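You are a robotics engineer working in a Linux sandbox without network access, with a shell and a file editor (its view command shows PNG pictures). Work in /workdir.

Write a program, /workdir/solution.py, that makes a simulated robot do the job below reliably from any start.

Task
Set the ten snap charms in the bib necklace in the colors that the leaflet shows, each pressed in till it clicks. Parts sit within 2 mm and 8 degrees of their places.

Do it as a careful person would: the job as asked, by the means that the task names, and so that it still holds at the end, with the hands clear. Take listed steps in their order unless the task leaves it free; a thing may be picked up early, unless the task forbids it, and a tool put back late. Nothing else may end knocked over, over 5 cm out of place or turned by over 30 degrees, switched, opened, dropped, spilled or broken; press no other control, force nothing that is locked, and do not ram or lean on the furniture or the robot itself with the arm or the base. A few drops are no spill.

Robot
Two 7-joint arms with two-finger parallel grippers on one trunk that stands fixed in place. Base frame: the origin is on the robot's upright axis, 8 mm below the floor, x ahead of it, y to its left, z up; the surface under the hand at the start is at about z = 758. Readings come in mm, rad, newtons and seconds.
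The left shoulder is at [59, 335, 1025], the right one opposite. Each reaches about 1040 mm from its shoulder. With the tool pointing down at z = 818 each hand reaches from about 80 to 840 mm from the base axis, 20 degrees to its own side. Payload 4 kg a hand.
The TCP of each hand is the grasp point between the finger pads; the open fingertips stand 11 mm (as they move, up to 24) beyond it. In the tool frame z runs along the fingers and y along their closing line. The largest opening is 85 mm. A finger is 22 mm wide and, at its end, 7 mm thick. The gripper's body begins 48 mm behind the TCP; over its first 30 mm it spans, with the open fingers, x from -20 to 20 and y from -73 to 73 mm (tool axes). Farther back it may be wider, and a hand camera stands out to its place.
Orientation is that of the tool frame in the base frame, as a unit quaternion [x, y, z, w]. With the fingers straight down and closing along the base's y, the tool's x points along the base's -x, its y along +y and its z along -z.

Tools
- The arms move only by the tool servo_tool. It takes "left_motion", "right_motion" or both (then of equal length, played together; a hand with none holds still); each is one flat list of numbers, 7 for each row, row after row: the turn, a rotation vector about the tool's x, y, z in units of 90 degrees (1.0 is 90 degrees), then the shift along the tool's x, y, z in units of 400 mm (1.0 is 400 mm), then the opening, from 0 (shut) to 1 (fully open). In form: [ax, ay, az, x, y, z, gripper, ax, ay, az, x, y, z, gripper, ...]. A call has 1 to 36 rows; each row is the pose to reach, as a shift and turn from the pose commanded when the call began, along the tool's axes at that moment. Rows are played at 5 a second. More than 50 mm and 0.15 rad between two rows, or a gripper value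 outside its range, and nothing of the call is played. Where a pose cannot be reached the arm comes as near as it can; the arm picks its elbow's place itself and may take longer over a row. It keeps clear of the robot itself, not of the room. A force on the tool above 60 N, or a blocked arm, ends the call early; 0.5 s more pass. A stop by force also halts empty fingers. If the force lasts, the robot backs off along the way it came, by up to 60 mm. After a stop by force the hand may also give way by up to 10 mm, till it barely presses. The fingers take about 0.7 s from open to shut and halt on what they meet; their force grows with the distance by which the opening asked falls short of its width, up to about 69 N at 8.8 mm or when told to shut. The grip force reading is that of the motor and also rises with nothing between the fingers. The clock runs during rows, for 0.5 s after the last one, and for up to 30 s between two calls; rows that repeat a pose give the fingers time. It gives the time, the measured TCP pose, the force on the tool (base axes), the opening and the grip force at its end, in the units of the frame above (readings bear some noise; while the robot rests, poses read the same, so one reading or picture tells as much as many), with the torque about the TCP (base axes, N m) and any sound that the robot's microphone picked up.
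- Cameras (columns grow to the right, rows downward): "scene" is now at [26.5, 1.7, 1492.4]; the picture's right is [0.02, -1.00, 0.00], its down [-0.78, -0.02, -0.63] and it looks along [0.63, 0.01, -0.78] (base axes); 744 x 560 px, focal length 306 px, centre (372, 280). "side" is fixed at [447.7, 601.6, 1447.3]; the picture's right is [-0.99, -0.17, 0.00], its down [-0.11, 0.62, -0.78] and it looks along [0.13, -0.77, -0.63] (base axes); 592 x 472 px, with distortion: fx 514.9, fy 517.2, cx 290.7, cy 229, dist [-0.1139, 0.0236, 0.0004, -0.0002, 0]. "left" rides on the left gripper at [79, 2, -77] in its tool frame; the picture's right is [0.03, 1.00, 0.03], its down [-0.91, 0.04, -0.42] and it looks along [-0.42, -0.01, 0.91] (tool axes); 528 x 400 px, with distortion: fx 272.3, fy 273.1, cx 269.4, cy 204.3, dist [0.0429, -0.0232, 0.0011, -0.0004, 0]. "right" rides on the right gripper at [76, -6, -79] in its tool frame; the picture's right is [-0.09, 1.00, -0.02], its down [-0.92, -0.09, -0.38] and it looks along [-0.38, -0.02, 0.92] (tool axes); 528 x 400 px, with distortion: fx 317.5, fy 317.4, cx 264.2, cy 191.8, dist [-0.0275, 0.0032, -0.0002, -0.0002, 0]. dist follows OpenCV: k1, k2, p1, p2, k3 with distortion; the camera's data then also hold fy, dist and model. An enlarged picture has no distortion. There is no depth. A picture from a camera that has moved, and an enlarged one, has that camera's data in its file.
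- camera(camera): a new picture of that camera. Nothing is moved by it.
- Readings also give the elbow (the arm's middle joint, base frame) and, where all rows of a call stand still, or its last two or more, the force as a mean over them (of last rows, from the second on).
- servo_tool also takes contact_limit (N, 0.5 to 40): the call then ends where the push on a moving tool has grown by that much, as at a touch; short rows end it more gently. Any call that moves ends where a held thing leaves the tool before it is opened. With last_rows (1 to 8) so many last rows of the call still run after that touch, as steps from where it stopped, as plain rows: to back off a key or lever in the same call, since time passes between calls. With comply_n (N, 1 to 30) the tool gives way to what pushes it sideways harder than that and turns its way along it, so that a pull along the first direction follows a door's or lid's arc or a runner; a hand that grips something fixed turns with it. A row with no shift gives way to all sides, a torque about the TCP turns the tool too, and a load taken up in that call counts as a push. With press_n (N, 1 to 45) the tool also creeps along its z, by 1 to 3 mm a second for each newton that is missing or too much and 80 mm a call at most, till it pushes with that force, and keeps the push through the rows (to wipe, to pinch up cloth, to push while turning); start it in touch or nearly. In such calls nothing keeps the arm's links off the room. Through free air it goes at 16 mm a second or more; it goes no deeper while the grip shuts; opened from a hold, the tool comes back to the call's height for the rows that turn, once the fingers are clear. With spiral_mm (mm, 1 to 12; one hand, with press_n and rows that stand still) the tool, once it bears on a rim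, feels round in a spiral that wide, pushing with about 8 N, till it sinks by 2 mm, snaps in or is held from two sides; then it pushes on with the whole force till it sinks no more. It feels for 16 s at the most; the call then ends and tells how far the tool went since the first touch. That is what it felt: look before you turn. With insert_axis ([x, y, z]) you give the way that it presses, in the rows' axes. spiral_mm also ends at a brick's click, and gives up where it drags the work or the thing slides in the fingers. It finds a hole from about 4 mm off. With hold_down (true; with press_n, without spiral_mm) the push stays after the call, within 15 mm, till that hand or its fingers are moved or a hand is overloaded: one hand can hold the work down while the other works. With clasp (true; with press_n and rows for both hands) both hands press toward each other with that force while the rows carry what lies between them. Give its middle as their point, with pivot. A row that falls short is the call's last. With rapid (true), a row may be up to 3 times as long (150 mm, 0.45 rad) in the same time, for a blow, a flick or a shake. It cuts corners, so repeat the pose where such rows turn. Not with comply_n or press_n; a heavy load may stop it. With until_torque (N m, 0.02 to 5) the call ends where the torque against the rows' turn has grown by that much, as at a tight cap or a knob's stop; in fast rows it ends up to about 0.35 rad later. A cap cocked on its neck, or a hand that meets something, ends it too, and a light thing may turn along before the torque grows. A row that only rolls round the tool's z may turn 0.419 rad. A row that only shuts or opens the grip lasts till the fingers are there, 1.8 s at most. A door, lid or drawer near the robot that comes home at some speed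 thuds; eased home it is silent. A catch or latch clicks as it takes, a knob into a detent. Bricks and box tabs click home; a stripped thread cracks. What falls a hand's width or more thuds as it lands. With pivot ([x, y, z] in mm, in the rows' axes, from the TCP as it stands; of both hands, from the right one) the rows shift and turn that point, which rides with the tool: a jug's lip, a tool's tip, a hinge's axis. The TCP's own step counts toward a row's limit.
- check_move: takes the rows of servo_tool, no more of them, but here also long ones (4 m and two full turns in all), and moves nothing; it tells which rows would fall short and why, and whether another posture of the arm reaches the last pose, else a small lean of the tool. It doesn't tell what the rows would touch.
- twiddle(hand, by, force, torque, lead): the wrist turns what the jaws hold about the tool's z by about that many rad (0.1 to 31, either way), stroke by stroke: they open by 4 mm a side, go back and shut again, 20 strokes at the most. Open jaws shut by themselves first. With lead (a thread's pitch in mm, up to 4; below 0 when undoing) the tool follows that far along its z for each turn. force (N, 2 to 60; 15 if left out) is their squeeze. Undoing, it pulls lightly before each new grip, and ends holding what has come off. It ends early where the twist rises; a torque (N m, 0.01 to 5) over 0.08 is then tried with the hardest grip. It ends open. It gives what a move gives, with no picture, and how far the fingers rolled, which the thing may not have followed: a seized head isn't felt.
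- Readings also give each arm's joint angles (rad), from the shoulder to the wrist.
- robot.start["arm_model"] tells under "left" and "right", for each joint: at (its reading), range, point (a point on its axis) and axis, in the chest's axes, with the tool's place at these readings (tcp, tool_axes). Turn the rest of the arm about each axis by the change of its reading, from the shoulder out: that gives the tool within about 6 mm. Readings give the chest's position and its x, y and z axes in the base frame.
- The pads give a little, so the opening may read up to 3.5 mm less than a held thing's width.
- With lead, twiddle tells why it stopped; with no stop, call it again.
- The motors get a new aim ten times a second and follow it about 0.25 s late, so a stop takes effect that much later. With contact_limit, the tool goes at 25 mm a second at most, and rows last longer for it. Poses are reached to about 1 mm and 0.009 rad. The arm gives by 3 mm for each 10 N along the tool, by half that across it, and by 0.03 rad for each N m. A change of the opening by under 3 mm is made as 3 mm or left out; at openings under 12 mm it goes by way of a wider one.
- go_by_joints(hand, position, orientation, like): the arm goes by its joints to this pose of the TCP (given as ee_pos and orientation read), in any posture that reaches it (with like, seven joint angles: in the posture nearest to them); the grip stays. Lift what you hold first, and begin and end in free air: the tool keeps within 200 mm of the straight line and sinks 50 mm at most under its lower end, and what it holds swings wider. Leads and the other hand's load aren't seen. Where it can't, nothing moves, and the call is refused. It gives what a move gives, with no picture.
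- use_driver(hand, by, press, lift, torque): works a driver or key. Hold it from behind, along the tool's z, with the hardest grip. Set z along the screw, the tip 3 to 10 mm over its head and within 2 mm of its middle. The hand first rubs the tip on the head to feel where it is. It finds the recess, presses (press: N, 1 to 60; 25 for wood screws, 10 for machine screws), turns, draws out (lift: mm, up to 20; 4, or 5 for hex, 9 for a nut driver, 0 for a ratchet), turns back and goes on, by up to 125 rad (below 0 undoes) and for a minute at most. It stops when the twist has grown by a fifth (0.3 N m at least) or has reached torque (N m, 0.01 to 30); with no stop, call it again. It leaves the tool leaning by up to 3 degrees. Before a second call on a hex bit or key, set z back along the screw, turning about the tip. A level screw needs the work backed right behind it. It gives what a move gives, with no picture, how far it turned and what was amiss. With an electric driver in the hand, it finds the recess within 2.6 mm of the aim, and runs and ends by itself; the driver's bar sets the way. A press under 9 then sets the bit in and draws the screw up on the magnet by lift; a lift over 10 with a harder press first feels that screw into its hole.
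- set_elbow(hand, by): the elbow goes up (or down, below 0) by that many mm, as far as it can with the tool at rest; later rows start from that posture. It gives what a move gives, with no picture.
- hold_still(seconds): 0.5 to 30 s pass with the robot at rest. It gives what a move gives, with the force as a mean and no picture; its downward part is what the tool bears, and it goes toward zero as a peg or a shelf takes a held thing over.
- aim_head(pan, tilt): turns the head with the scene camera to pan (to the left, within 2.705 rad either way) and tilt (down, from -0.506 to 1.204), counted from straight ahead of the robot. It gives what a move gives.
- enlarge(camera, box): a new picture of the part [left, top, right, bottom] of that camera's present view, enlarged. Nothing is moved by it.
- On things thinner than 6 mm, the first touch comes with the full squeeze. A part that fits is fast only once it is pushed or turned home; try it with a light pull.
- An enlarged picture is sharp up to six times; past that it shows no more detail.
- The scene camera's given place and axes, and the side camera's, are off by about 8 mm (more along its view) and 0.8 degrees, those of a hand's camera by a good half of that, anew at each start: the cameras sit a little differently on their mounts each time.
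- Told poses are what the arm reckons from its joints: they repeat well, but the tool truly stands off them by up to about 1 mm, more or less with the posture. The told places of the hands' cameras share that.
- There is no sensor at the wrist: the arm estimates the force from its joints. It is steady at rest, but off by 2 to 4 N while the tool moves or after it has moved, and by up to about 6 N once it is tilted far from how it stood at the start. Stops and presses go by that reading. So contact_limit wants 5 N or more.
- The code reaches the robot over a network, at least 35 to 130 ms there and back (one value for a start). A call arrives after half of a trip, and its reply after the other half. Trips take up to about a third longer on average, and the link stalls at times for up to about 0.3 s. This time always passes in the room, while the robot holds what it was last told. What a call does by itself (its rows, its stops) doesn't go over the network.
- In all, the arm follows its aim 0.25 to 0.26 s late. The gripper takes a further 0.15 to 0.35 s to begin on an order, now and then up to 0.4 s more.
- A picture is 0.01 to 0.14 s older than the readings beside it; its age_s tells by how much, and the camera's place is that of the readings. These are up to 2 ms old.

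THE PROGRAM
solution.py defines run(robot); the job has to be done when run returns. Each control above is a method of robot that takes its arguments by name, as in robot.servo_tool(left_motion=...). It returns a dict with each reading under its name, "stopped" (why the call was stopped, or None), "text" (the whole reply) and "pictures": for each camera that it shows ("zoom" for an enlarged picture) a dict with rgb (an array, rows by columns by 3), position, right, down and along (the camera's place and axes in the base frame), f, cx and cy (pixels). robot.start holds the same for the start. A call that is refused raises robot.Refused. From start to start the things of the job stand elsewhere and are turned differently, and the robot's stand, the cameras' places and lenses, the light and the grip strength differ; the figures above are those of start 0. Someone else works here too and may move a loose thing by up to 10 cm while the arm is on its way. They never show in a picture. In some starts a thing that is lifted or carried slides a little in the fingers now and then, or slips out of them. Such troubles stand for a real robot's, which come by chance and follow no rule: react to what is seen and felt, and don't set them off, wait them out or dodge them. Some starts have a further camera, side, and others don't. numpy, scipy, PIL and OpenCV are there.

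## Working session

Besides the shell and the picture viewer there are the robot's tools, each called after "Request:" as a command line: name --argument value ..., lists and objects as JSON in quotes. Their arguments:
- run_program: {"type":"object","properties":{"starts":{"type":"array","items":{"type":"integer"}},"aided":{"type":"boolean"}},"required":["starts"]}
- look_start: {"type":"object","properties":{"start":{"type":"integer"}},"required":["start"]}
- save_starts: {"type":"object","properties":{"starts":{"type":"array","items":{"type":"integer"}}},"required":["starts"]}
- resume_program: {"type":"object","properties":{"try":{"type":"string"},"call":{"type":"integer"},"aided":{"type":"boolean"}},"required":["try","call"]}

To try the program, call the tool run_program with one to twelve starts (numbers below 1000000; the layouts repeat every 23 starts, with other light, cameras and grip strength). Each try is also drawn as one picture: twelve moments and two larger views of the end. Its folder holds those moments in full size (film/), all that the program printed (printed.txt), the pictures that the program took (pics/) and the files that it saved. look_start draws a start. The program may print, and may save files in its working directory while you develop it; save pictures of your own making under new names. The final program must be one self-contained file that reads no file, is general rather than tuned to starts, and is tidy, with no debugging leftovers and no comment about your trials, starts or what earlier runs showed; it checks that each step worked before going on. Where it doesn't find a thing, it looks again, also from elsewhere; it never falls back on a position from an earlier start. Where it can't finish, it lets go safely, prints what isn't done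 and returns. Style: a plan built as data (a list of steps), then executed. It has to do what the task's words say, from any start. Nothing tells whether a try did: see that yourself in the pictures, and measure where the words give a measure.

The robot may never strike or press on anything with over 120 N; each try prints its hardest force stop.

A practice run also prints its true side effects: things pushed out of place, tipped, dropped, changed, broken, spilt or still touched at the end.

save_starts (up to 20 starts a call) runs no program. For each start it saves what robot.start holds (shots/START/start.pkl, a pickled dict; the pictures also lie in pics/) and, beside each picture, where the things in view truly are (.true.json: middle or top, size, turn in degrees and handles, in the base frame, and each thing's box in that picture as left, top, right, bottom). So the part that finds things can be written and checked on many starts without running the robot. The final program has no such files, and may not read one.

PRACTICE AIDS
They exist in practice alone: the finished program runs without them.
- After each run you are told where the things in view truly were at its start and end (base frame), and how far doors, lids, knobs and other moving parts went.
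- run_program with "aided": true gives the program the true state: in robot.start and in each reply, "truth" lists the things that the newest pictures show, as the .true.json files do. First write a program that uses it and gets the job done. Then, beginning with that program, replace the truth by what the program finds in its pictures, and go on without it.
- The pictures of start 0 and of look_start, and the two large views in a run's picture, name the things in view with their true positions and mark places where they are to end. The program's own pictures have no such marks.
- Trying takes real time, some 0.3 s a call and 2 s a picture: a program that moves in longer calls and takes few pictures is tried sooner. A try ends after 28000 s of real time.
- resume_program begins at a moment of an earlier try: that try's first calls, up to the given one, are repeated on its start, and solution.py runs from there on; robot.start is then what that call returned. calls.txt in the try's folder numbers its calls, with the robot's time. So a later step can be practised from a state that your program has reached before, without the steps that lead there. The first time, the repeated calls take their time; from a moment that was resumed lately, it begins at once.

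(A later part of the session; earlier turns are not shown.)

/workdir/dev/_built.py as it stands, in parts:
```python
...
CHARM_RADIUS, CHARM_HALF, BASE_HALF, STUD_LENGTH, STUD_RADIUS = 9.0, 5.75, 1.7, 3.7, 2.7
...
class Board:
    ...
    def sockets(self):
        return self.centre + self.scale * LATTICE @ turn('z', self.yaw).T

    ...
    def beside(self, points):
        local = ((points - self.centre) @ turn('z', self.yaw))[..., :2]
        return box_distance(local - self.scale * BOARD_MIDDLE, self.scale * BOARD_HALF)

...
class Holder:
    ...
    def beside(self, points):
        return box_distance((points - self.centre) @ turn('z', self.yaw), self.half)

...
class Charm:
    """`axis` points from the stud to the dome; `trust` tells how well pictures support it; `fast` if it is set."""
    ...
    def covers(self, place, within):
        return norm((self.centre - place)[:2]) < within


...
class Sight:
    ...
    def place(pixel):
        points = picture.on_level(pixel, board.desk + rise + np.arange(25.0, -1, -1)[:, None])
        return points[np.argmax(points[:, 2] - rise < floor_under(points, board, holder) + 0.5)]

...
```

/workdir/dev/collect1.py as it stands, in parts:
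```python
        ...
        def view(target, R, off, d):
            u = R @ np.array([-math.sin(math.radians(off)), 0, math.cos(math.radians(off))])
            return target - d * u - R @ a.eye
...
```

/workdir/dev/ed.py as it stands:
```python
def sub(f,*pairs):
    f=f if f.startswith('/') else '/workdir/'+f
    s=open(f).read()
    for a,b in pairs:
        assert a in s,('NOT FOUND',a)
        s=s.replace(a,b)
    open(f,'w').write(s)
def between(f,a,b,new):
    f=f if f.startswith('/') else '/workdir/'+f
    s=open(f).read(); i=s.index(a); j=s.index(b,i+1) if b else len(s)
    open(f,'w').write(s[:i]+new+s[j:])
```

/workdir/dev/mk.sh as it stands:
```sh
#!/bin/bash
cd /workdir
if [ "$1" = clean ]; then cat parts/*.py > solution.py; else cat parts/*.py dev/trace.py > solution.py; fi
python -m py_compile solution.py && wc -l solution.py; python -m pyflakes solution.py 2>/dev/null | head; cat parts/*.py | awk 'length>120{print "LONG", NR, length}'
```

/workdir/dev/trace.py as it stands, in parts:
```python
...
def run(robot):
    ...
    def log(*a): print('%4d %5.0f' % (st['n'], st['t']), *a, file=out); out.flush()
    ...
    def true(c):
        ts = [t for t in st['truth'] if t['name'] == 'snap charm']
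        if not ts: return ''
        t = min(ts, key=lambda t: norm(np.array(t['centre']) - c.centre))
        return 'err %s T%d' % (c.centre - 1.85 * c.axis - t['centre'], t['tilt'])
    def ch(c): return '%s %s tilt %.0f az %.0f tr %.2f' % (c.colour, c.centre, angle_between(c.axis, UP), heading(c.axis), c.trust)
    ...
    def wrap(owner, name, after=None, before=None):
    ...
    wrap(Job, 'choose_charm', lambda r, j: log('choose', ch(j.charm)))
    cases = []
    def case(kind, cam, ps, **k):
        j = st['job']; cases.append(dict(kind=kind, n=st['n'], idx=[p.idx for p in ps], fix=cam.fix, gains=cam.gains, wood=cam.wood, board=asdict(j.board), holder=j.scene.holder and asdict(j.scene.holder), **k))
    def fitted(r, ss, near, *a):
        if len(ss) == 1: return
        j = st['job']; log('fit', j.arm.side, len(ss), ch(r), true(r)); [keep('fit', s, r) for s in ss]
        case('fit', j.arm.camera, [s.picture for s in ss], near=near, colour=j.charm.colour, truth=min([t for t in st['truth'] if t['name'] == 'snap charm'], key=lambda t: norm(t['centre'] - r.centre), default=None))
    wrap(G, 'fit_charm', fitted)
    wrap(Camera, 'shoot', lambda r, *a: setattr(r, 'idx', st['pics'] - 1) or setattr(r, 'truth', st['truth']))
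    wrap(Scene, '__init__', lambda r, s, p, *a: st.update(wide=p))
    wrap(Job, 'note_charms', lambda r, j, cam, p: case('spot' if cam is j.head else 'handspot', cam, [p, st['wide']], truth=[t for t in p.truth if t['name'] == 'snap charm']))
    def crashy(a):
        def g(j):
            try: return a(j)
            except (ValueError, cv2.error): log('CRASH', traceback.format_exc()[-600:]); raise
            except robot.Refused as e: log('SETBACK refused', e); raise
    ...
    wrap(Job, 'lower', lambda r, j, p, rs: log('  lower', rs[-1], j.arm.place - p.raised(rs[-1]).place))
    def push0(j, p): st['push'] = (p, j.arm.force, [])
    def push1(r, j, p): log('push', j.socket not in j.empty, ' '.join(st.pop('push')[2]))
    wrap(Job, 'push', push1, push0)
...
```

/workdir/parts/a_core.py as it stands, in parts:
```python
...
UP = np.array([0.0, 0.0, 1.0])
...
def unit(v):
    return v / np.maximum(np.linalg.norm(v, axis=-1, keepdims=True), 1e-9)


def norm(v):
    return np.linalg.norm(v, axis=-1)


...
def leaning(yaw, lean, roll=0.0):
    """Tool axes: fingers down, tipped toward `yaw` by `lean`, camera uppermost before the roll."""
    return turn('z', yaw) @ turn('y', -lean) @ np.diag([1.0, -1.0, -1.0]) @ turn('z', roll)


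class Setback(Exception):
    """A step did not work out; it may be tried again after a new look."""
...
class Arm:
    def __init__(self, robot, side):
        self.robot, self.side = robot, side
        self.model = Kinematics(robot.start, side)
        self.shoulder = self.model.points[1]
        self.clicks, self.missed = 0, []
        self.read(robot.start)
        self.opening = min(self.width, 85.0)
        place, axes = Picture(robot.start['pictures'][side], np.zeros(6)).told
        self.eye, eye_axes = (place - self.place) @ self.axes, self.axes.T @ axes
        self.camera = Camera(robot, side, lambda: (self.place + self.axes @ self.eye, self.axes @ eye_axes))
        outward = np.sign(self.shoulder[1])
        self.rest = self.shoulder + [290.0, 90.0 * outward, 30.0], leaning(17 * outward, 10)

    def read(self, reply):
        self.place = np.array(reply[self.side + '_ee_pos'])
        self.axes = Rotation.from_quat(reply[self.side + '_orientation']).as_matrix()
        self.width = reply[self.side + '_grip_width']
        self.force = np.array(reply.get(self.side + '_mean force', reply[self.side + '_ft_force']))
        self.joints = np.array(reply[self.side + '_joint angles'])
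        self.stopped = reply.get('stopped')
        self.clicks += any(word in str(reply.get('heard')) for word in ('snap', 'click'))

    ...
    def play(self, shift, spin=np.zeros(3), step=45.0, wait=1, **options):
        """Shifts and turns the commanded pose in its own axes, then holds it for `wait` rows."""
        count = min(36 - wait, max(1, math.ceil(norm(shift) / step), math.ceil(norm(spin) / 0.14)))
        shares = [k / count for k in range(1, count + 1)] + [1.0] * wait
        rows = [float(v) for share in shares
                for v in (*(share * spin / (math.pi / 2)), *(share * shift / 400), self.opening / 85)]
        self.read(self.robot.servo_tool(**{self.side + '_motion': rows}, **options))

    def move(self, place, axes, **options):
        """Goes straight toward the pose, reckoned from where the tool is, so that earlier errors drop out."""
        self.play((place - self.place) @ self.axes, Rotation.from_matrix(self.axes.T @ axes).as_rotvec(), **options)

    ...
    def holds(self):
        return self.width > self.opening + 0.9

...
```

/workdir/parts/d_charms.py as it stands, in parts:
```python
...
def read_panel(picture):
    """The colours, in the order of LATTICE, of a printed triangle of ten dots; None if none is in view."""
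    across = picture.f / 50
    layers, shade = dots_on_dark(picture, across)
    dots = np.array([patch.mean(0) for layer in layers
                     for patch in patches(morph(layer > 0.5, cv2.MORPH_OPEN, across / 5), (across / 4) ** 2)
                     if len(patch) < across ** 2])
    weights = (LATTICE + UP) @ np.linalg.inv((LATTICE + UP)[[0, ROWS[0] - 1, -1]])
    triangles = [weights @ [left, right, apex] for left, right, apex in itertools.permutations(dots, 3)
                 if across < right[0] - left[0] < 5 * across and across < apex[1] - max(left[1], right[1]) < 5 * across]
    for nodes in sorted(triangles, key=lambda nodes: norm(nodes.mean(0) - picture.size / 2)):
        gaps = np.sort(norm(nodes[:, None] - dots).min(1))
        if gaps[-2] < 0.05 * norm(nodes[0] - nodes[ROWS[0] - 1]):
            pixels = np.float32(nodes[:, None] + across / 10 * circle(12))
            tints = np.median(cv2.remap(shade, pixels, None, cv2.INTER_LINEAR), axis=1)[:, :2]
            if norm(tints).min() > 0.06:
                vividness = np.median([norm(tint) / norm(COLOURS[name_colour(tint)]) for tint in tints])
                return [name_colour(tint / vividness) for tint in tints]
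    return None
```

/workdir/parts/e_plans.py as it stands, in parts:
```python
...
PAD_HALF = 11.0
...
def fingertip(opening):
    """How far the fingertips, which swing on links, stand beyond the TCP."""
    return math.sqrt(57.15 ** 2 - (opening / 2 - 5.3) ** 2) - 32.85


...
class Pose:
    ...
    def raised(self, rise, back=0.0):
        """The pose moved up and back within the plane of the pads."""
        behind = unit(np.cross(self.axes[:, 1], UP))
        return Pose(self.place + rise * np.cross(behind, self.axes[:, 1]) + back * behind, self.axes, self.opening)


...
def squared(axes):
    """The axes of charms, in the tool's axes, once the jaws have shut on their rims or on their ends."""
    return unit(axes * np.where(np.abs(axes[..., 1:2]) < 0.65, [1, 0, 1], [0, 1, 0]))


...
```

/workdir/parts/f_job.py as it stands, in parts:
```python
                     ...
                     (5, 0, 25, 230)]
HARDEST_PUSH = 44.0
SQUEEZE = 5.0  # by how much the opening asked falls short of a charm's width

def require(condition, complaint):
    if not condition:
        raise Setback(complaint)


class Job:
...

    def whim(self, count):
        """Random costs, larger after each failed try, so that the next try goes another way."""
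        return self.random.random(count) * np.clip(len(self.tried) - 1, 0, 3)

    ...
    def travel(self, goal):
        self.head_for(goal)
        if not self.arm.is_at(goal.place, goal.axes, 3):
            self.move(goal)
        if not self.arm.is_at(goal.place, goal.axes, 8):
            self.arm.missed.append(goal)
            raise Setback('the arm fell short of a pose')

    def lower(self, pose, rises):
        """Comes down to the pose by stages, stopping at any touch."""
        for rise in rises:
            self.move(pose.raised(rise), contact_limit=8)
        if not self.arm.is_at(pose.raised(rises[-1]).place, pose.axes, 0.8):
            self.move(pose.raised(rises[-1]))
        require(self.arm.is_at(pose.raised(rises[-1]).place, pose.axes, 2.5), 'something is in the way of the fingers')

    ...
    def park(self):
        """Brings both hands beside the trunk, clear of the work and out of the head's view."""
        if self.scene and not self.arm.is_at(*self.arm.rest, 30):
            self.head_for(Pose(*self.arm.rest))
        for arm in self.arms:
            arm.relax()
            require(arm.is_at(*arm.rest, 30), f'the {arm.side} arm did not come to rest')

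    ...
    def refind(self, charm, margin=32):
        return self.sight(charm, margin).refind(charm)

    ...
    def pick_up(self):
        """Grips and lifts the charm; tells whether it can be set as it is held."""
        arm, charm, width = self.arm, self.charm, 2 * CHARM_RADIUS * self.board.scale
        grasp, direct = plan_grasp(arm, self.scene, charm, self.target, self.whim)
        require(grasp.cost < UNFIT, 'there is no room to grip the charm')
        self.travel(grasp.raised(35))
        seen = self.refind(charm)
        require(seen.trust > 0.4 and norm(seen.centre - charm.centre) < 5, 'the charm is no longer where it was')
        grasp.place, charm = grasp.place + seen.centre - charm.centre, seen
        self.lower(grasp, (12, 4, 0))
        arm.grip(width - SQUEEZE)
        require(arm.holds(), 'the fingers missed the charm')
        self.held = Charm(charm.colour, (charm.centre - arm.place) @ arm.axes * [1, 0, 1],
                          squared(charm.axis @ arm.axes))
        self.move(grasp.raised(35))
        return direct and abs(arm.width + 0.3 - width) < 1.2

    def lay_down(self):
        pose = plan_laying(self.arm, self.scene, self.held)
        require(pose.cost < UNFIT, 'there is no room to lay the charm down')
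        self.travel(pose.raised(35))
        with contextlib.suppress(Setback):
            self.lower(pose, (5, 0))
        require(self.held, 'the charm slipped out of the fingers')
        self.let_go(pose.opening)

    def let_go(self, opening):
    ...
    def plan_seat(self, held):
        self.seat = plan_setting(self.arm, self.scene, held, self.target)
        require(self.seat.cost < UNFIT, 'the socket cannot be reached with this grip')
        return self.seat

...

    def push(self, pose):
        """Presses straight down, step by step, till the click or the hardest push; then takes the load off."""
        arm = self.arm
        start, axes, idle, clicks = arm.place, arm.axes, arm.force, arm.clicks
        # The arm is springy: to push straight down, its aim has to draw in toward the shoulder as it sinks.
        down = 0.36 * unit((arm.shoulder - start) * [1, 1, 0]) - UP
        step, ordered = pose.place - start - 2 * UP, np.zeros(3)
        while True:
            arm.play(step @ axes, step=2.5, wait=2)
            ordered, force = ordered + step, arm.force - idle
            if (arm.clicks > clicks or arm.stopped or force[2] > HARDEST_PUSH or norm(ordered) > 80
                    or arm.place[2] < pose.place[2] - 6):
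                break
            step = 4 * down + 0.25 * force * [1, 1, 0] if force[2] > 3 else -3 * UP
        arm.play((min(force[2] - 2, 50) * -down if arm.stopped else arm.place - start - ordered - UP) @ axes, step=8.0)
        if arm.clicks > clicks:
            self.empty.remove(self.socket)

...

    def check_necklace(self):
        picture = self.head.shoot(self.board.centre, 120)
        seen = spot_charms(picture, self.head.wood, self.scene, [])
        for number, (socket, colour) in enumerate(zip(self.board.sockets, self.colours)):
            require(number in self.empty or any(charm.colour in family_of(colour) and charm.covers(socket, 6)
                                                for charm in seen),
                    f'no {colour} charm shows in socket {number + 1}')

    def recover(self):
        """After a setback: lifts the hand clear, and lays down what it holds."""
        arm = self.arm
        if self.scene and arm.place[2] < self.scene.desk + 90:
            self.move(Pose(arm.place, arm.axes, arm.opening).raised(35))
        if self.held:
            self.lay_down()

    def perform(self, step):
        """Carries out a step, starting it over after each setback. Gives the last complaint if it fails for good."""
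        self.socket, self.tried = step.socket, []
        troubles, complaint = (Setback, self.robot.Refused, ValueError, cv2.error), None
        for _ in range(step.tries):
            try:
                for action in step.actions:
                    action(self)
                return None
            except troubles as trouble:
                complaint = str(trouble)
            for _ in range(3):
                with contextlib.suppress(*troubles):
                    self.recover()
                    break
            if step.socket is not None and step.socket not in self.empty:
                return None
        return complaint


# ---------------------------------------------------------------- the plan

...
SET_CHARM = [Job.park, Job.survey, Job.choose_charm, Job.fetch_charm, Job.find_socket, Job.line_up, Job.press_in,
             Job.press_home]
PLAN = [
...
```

```bash
cd /workdir && python - <<'E'
import sys; sys.path.insert(0,'dev')
from ed import *
sub('parts/a_core.py',('self.clicks, self.missed = 0, []','self.clicked, self.missed = False, []'),
("self.clicks += any(","self.clicked |= any("))
F='parts/f_job.py'
sub(F,('''    def whim(self, count):''','''    def is_set(self):
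        """Whether the present socket has its charm. The click may come as late as when the fingers let go."""
        if self.arm.clicked and self.socket in self.empty:
            self.empty.remove(self.socket)
            if self.held:
                self.held.fast = True
        self.arm.clicked = False
        return self.socket is not None and self.socket not in self.empty

    def whim(self, count):'''),
('''        require(arm.holds(), 'the fingers missed the charm')
        self.held = Charm(charm.colour, (charm.centre - arm.place) @ arm.axes * [1, 0, 1],
                          squared(charm.axis @ arm.axes))
''','''        require(arm.holds(), 'the fingers missed the charm')
        self.held = Charm(charm.colour, (charm.centre - arm.place) @ arm.axes * [1, 0, 1],
                          squared(charm.axis @ arm.axes))
        if self.board.beside(charm.centre) < 0 and self.resists_pull(grasp):
            self.move(grasp)
            self.let_go(grasp.opening)
            self.empty = [socket for socket in self.empty if not charm.covers(self.board.sockets[socket], 4)]
            raise Setback('the charm is fast in the necklace')
'''),
('''    def lay_down(self):''','''    def resists_pull(self, grasp):
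        idle = self.arm.force
        self.move(grasp.raised(12))
        return idle[2] - self.arm.force[2] > LIGHT_PULL

    def lay_down(self):'''),
('''HARDEST_PUSH = 44.0
''','''HELD_PUSH, HARDEST_PUSH, LIGHT_PULL = 26.0, 42.0, 4.0
'''),
('''        """Brings both hands beside the trunk, clear of the work and out of the head's view."""
''','''        """Empties the hands and brings them beside the trunk, clear of the work and out of the head's view."""
        if self.held and self.held.fast:
            self.let_go(self.seat.opening)
        elif self.scene and self.arm.place[2] < self.scene.desk + 70:
            self.move(Pose(self.arm.place, self.arm.axes, self.arm.opening).raised(35))
        if self.held:
            self.lay_down()
'''))
between(F,'    def push(self, pose):','    def check_necklace','''    def push(self, pose, limit):
        """Presses straight down, step by step, till the click or the limit of force; then takes the load off."""
        arm = self.arm
        start, axes, idle = arm.place, arm.axes, arm.force
        # The arm is springy: to push straight down, its aim has to draw in toward the shoulder as it sinks.
        down = 0.36 * unit((arm.shoulder - start) * [1, 1, 0]) - UP
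        step, ordered = pose.place - start - 2 * UP, np.zeros(3)
        while True:
            arm.play(step @ axes, step=2.5, wait=2)
            ordered, force = ordered + step, arm.force - idle
            if self.is_set() or arm.stopped or force[2] > limit or norm(ordered) > 80 or arm.place[2] < pose.place[2] - 6:
                break
            step = 4 * down + 0.25 * force * [1, 1, 0] if force[2] > 3 else -3 * UP
        arm.play(np.zeros(3) if arm.stopped else (arm.place - start - ordered - UP) @ axes, step=8.0)

    def press_in(self):
        self.push(self.seat, HELD_PUSH)
        self.let_go(self.seat.opening)

    def press_home(self):
        """If the charm sits in its socket but has not clicked, presses on it with the shut fingertips."""
        if self.is_set():
            return
        half = self.board.scale * CHARM_HALF
        self.charm = Charm(self.colour, self.target + (half + 0.5) * UP, UP)
        seen = self.refind(self.charm)
        require(seen.trust > 0.55 and seen.covers(self.target, 2.5), 'the charm did not go into the socket')
        axis = UP @ leaning(0, 25)
        seat = self.plan_seat(Charm(self.colour, [-PAD_HALF, 0.0, fingertip(0)] - half * axis, axis))
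        seat.opening = 0.0
        self.travel(seat.raised(35))
        self.lower(seat, [6])
        self.push(seat, HARDEST_PUSH)
        self.move(seat.raised(35))

    def sort_out(self):
        """A charm that doesn't click is not the one for this socket: it is laid aside."""
        if not self.is_set():
            self.pick_up()
            self.lay_down()
            self.tried += 2 * [self.charm.centre]
            raise Setback('the charm did not click')

''')
between(F,'    def recover(self):','# ---------------------------------------------------------------- the plan','''    def perform(self, step):
        """Carries out a step, starting it over after each setback. Gives the last complaint if it fails for good."""
        self.socket, self.tried, complaint = step.socket, [], None
        for _ in range(step.tries):
            try:
                for action in step.actions:
                    action(self)
                return None
            except (Setback, self.robot.Refused, ValueError, cv2.error) as trouble:
                complaint = str(trouble)
            if self.is_set():
                return None
        return complaint


''')
sub(F,("             Job.press_home]","             Job.press_home, Job.sort_out]"),
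('''            if self.is_set() or arm.stopped or force[2] > limit or norm(ordered) > 80 or arm.place[2] < pose.place[2] - 6:
''','''            astray = norm(ordered) > 80 or arm.place[2] < pose.place[2] - 6
            if self.is_set() or force[2] > limit or arm.stopped or astray:
'''))
sub('dev/trace.py',("def push0(j, p):","def push0(j, p, *a):"),("def push1(r, j, p):","def push1(r, j, p, *a):"),
("    wrap(G, 'fit_charm', fitted)","    wrap(G, 'name_colour', lambda r, sh, *a: st.update(tint=sh))\n    wrap(G, 'fit_charm', fitted)"),
("log('fit', j.arm.side, len(ss), ch(r), true(r))","log('fit', j.arm.side, len(ss), ch(r), 'tint %.2f %.2f' % tuple(st['tint'][:2]), true(r))"))
E
dev/mk.sh; sed -n '/^ 10[0-9] /p' runs/027_start13/log.txt | cut -c1-150
```

```text
1690 solution.py
LONG 830 121
 100   155 fit left 2 blue [595.2  42.6 768.3] tilt 0 az 0 tr 0.98 err [ 0.2 -0.4  0.5] T0
 100   155 grasp left True cost 2.5 lean 22 yaw -49 side 0 open 28 [-7.9  0.  19.7] clear [ 6. 18.]
 105   163 refind [4.6 6.6 0.1] 0.14 err [-19.2  56.2 -11.4] T0
 105   163 SETBACK the charm is no longer where it was
```

```bash
cd /workdir && cat parts/*.py | sed -n 830p; python - <<'E'
import sys; sys.path.insert(0,'dev')
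from ed import *
sub('parts/d_charms.py',('''                 if across < right[0] - left[0] < 5 * across and across < apex[1] - max(left[1], right[1]) < 5 * across]''','''                 if 1 < (right[0] - left[0]) / across < 5 and 1 < (apex[1] - max(left[1], right[1])) / across < 5]'''))
E
dev/mk.sh
```

```text
    misfits = [tint_misfit(shade, [COLOURS[colour] for colour in family]) for family in FAMILIES if family[0] in COLOURS]
1690 solution.py
LONG 830 121
```

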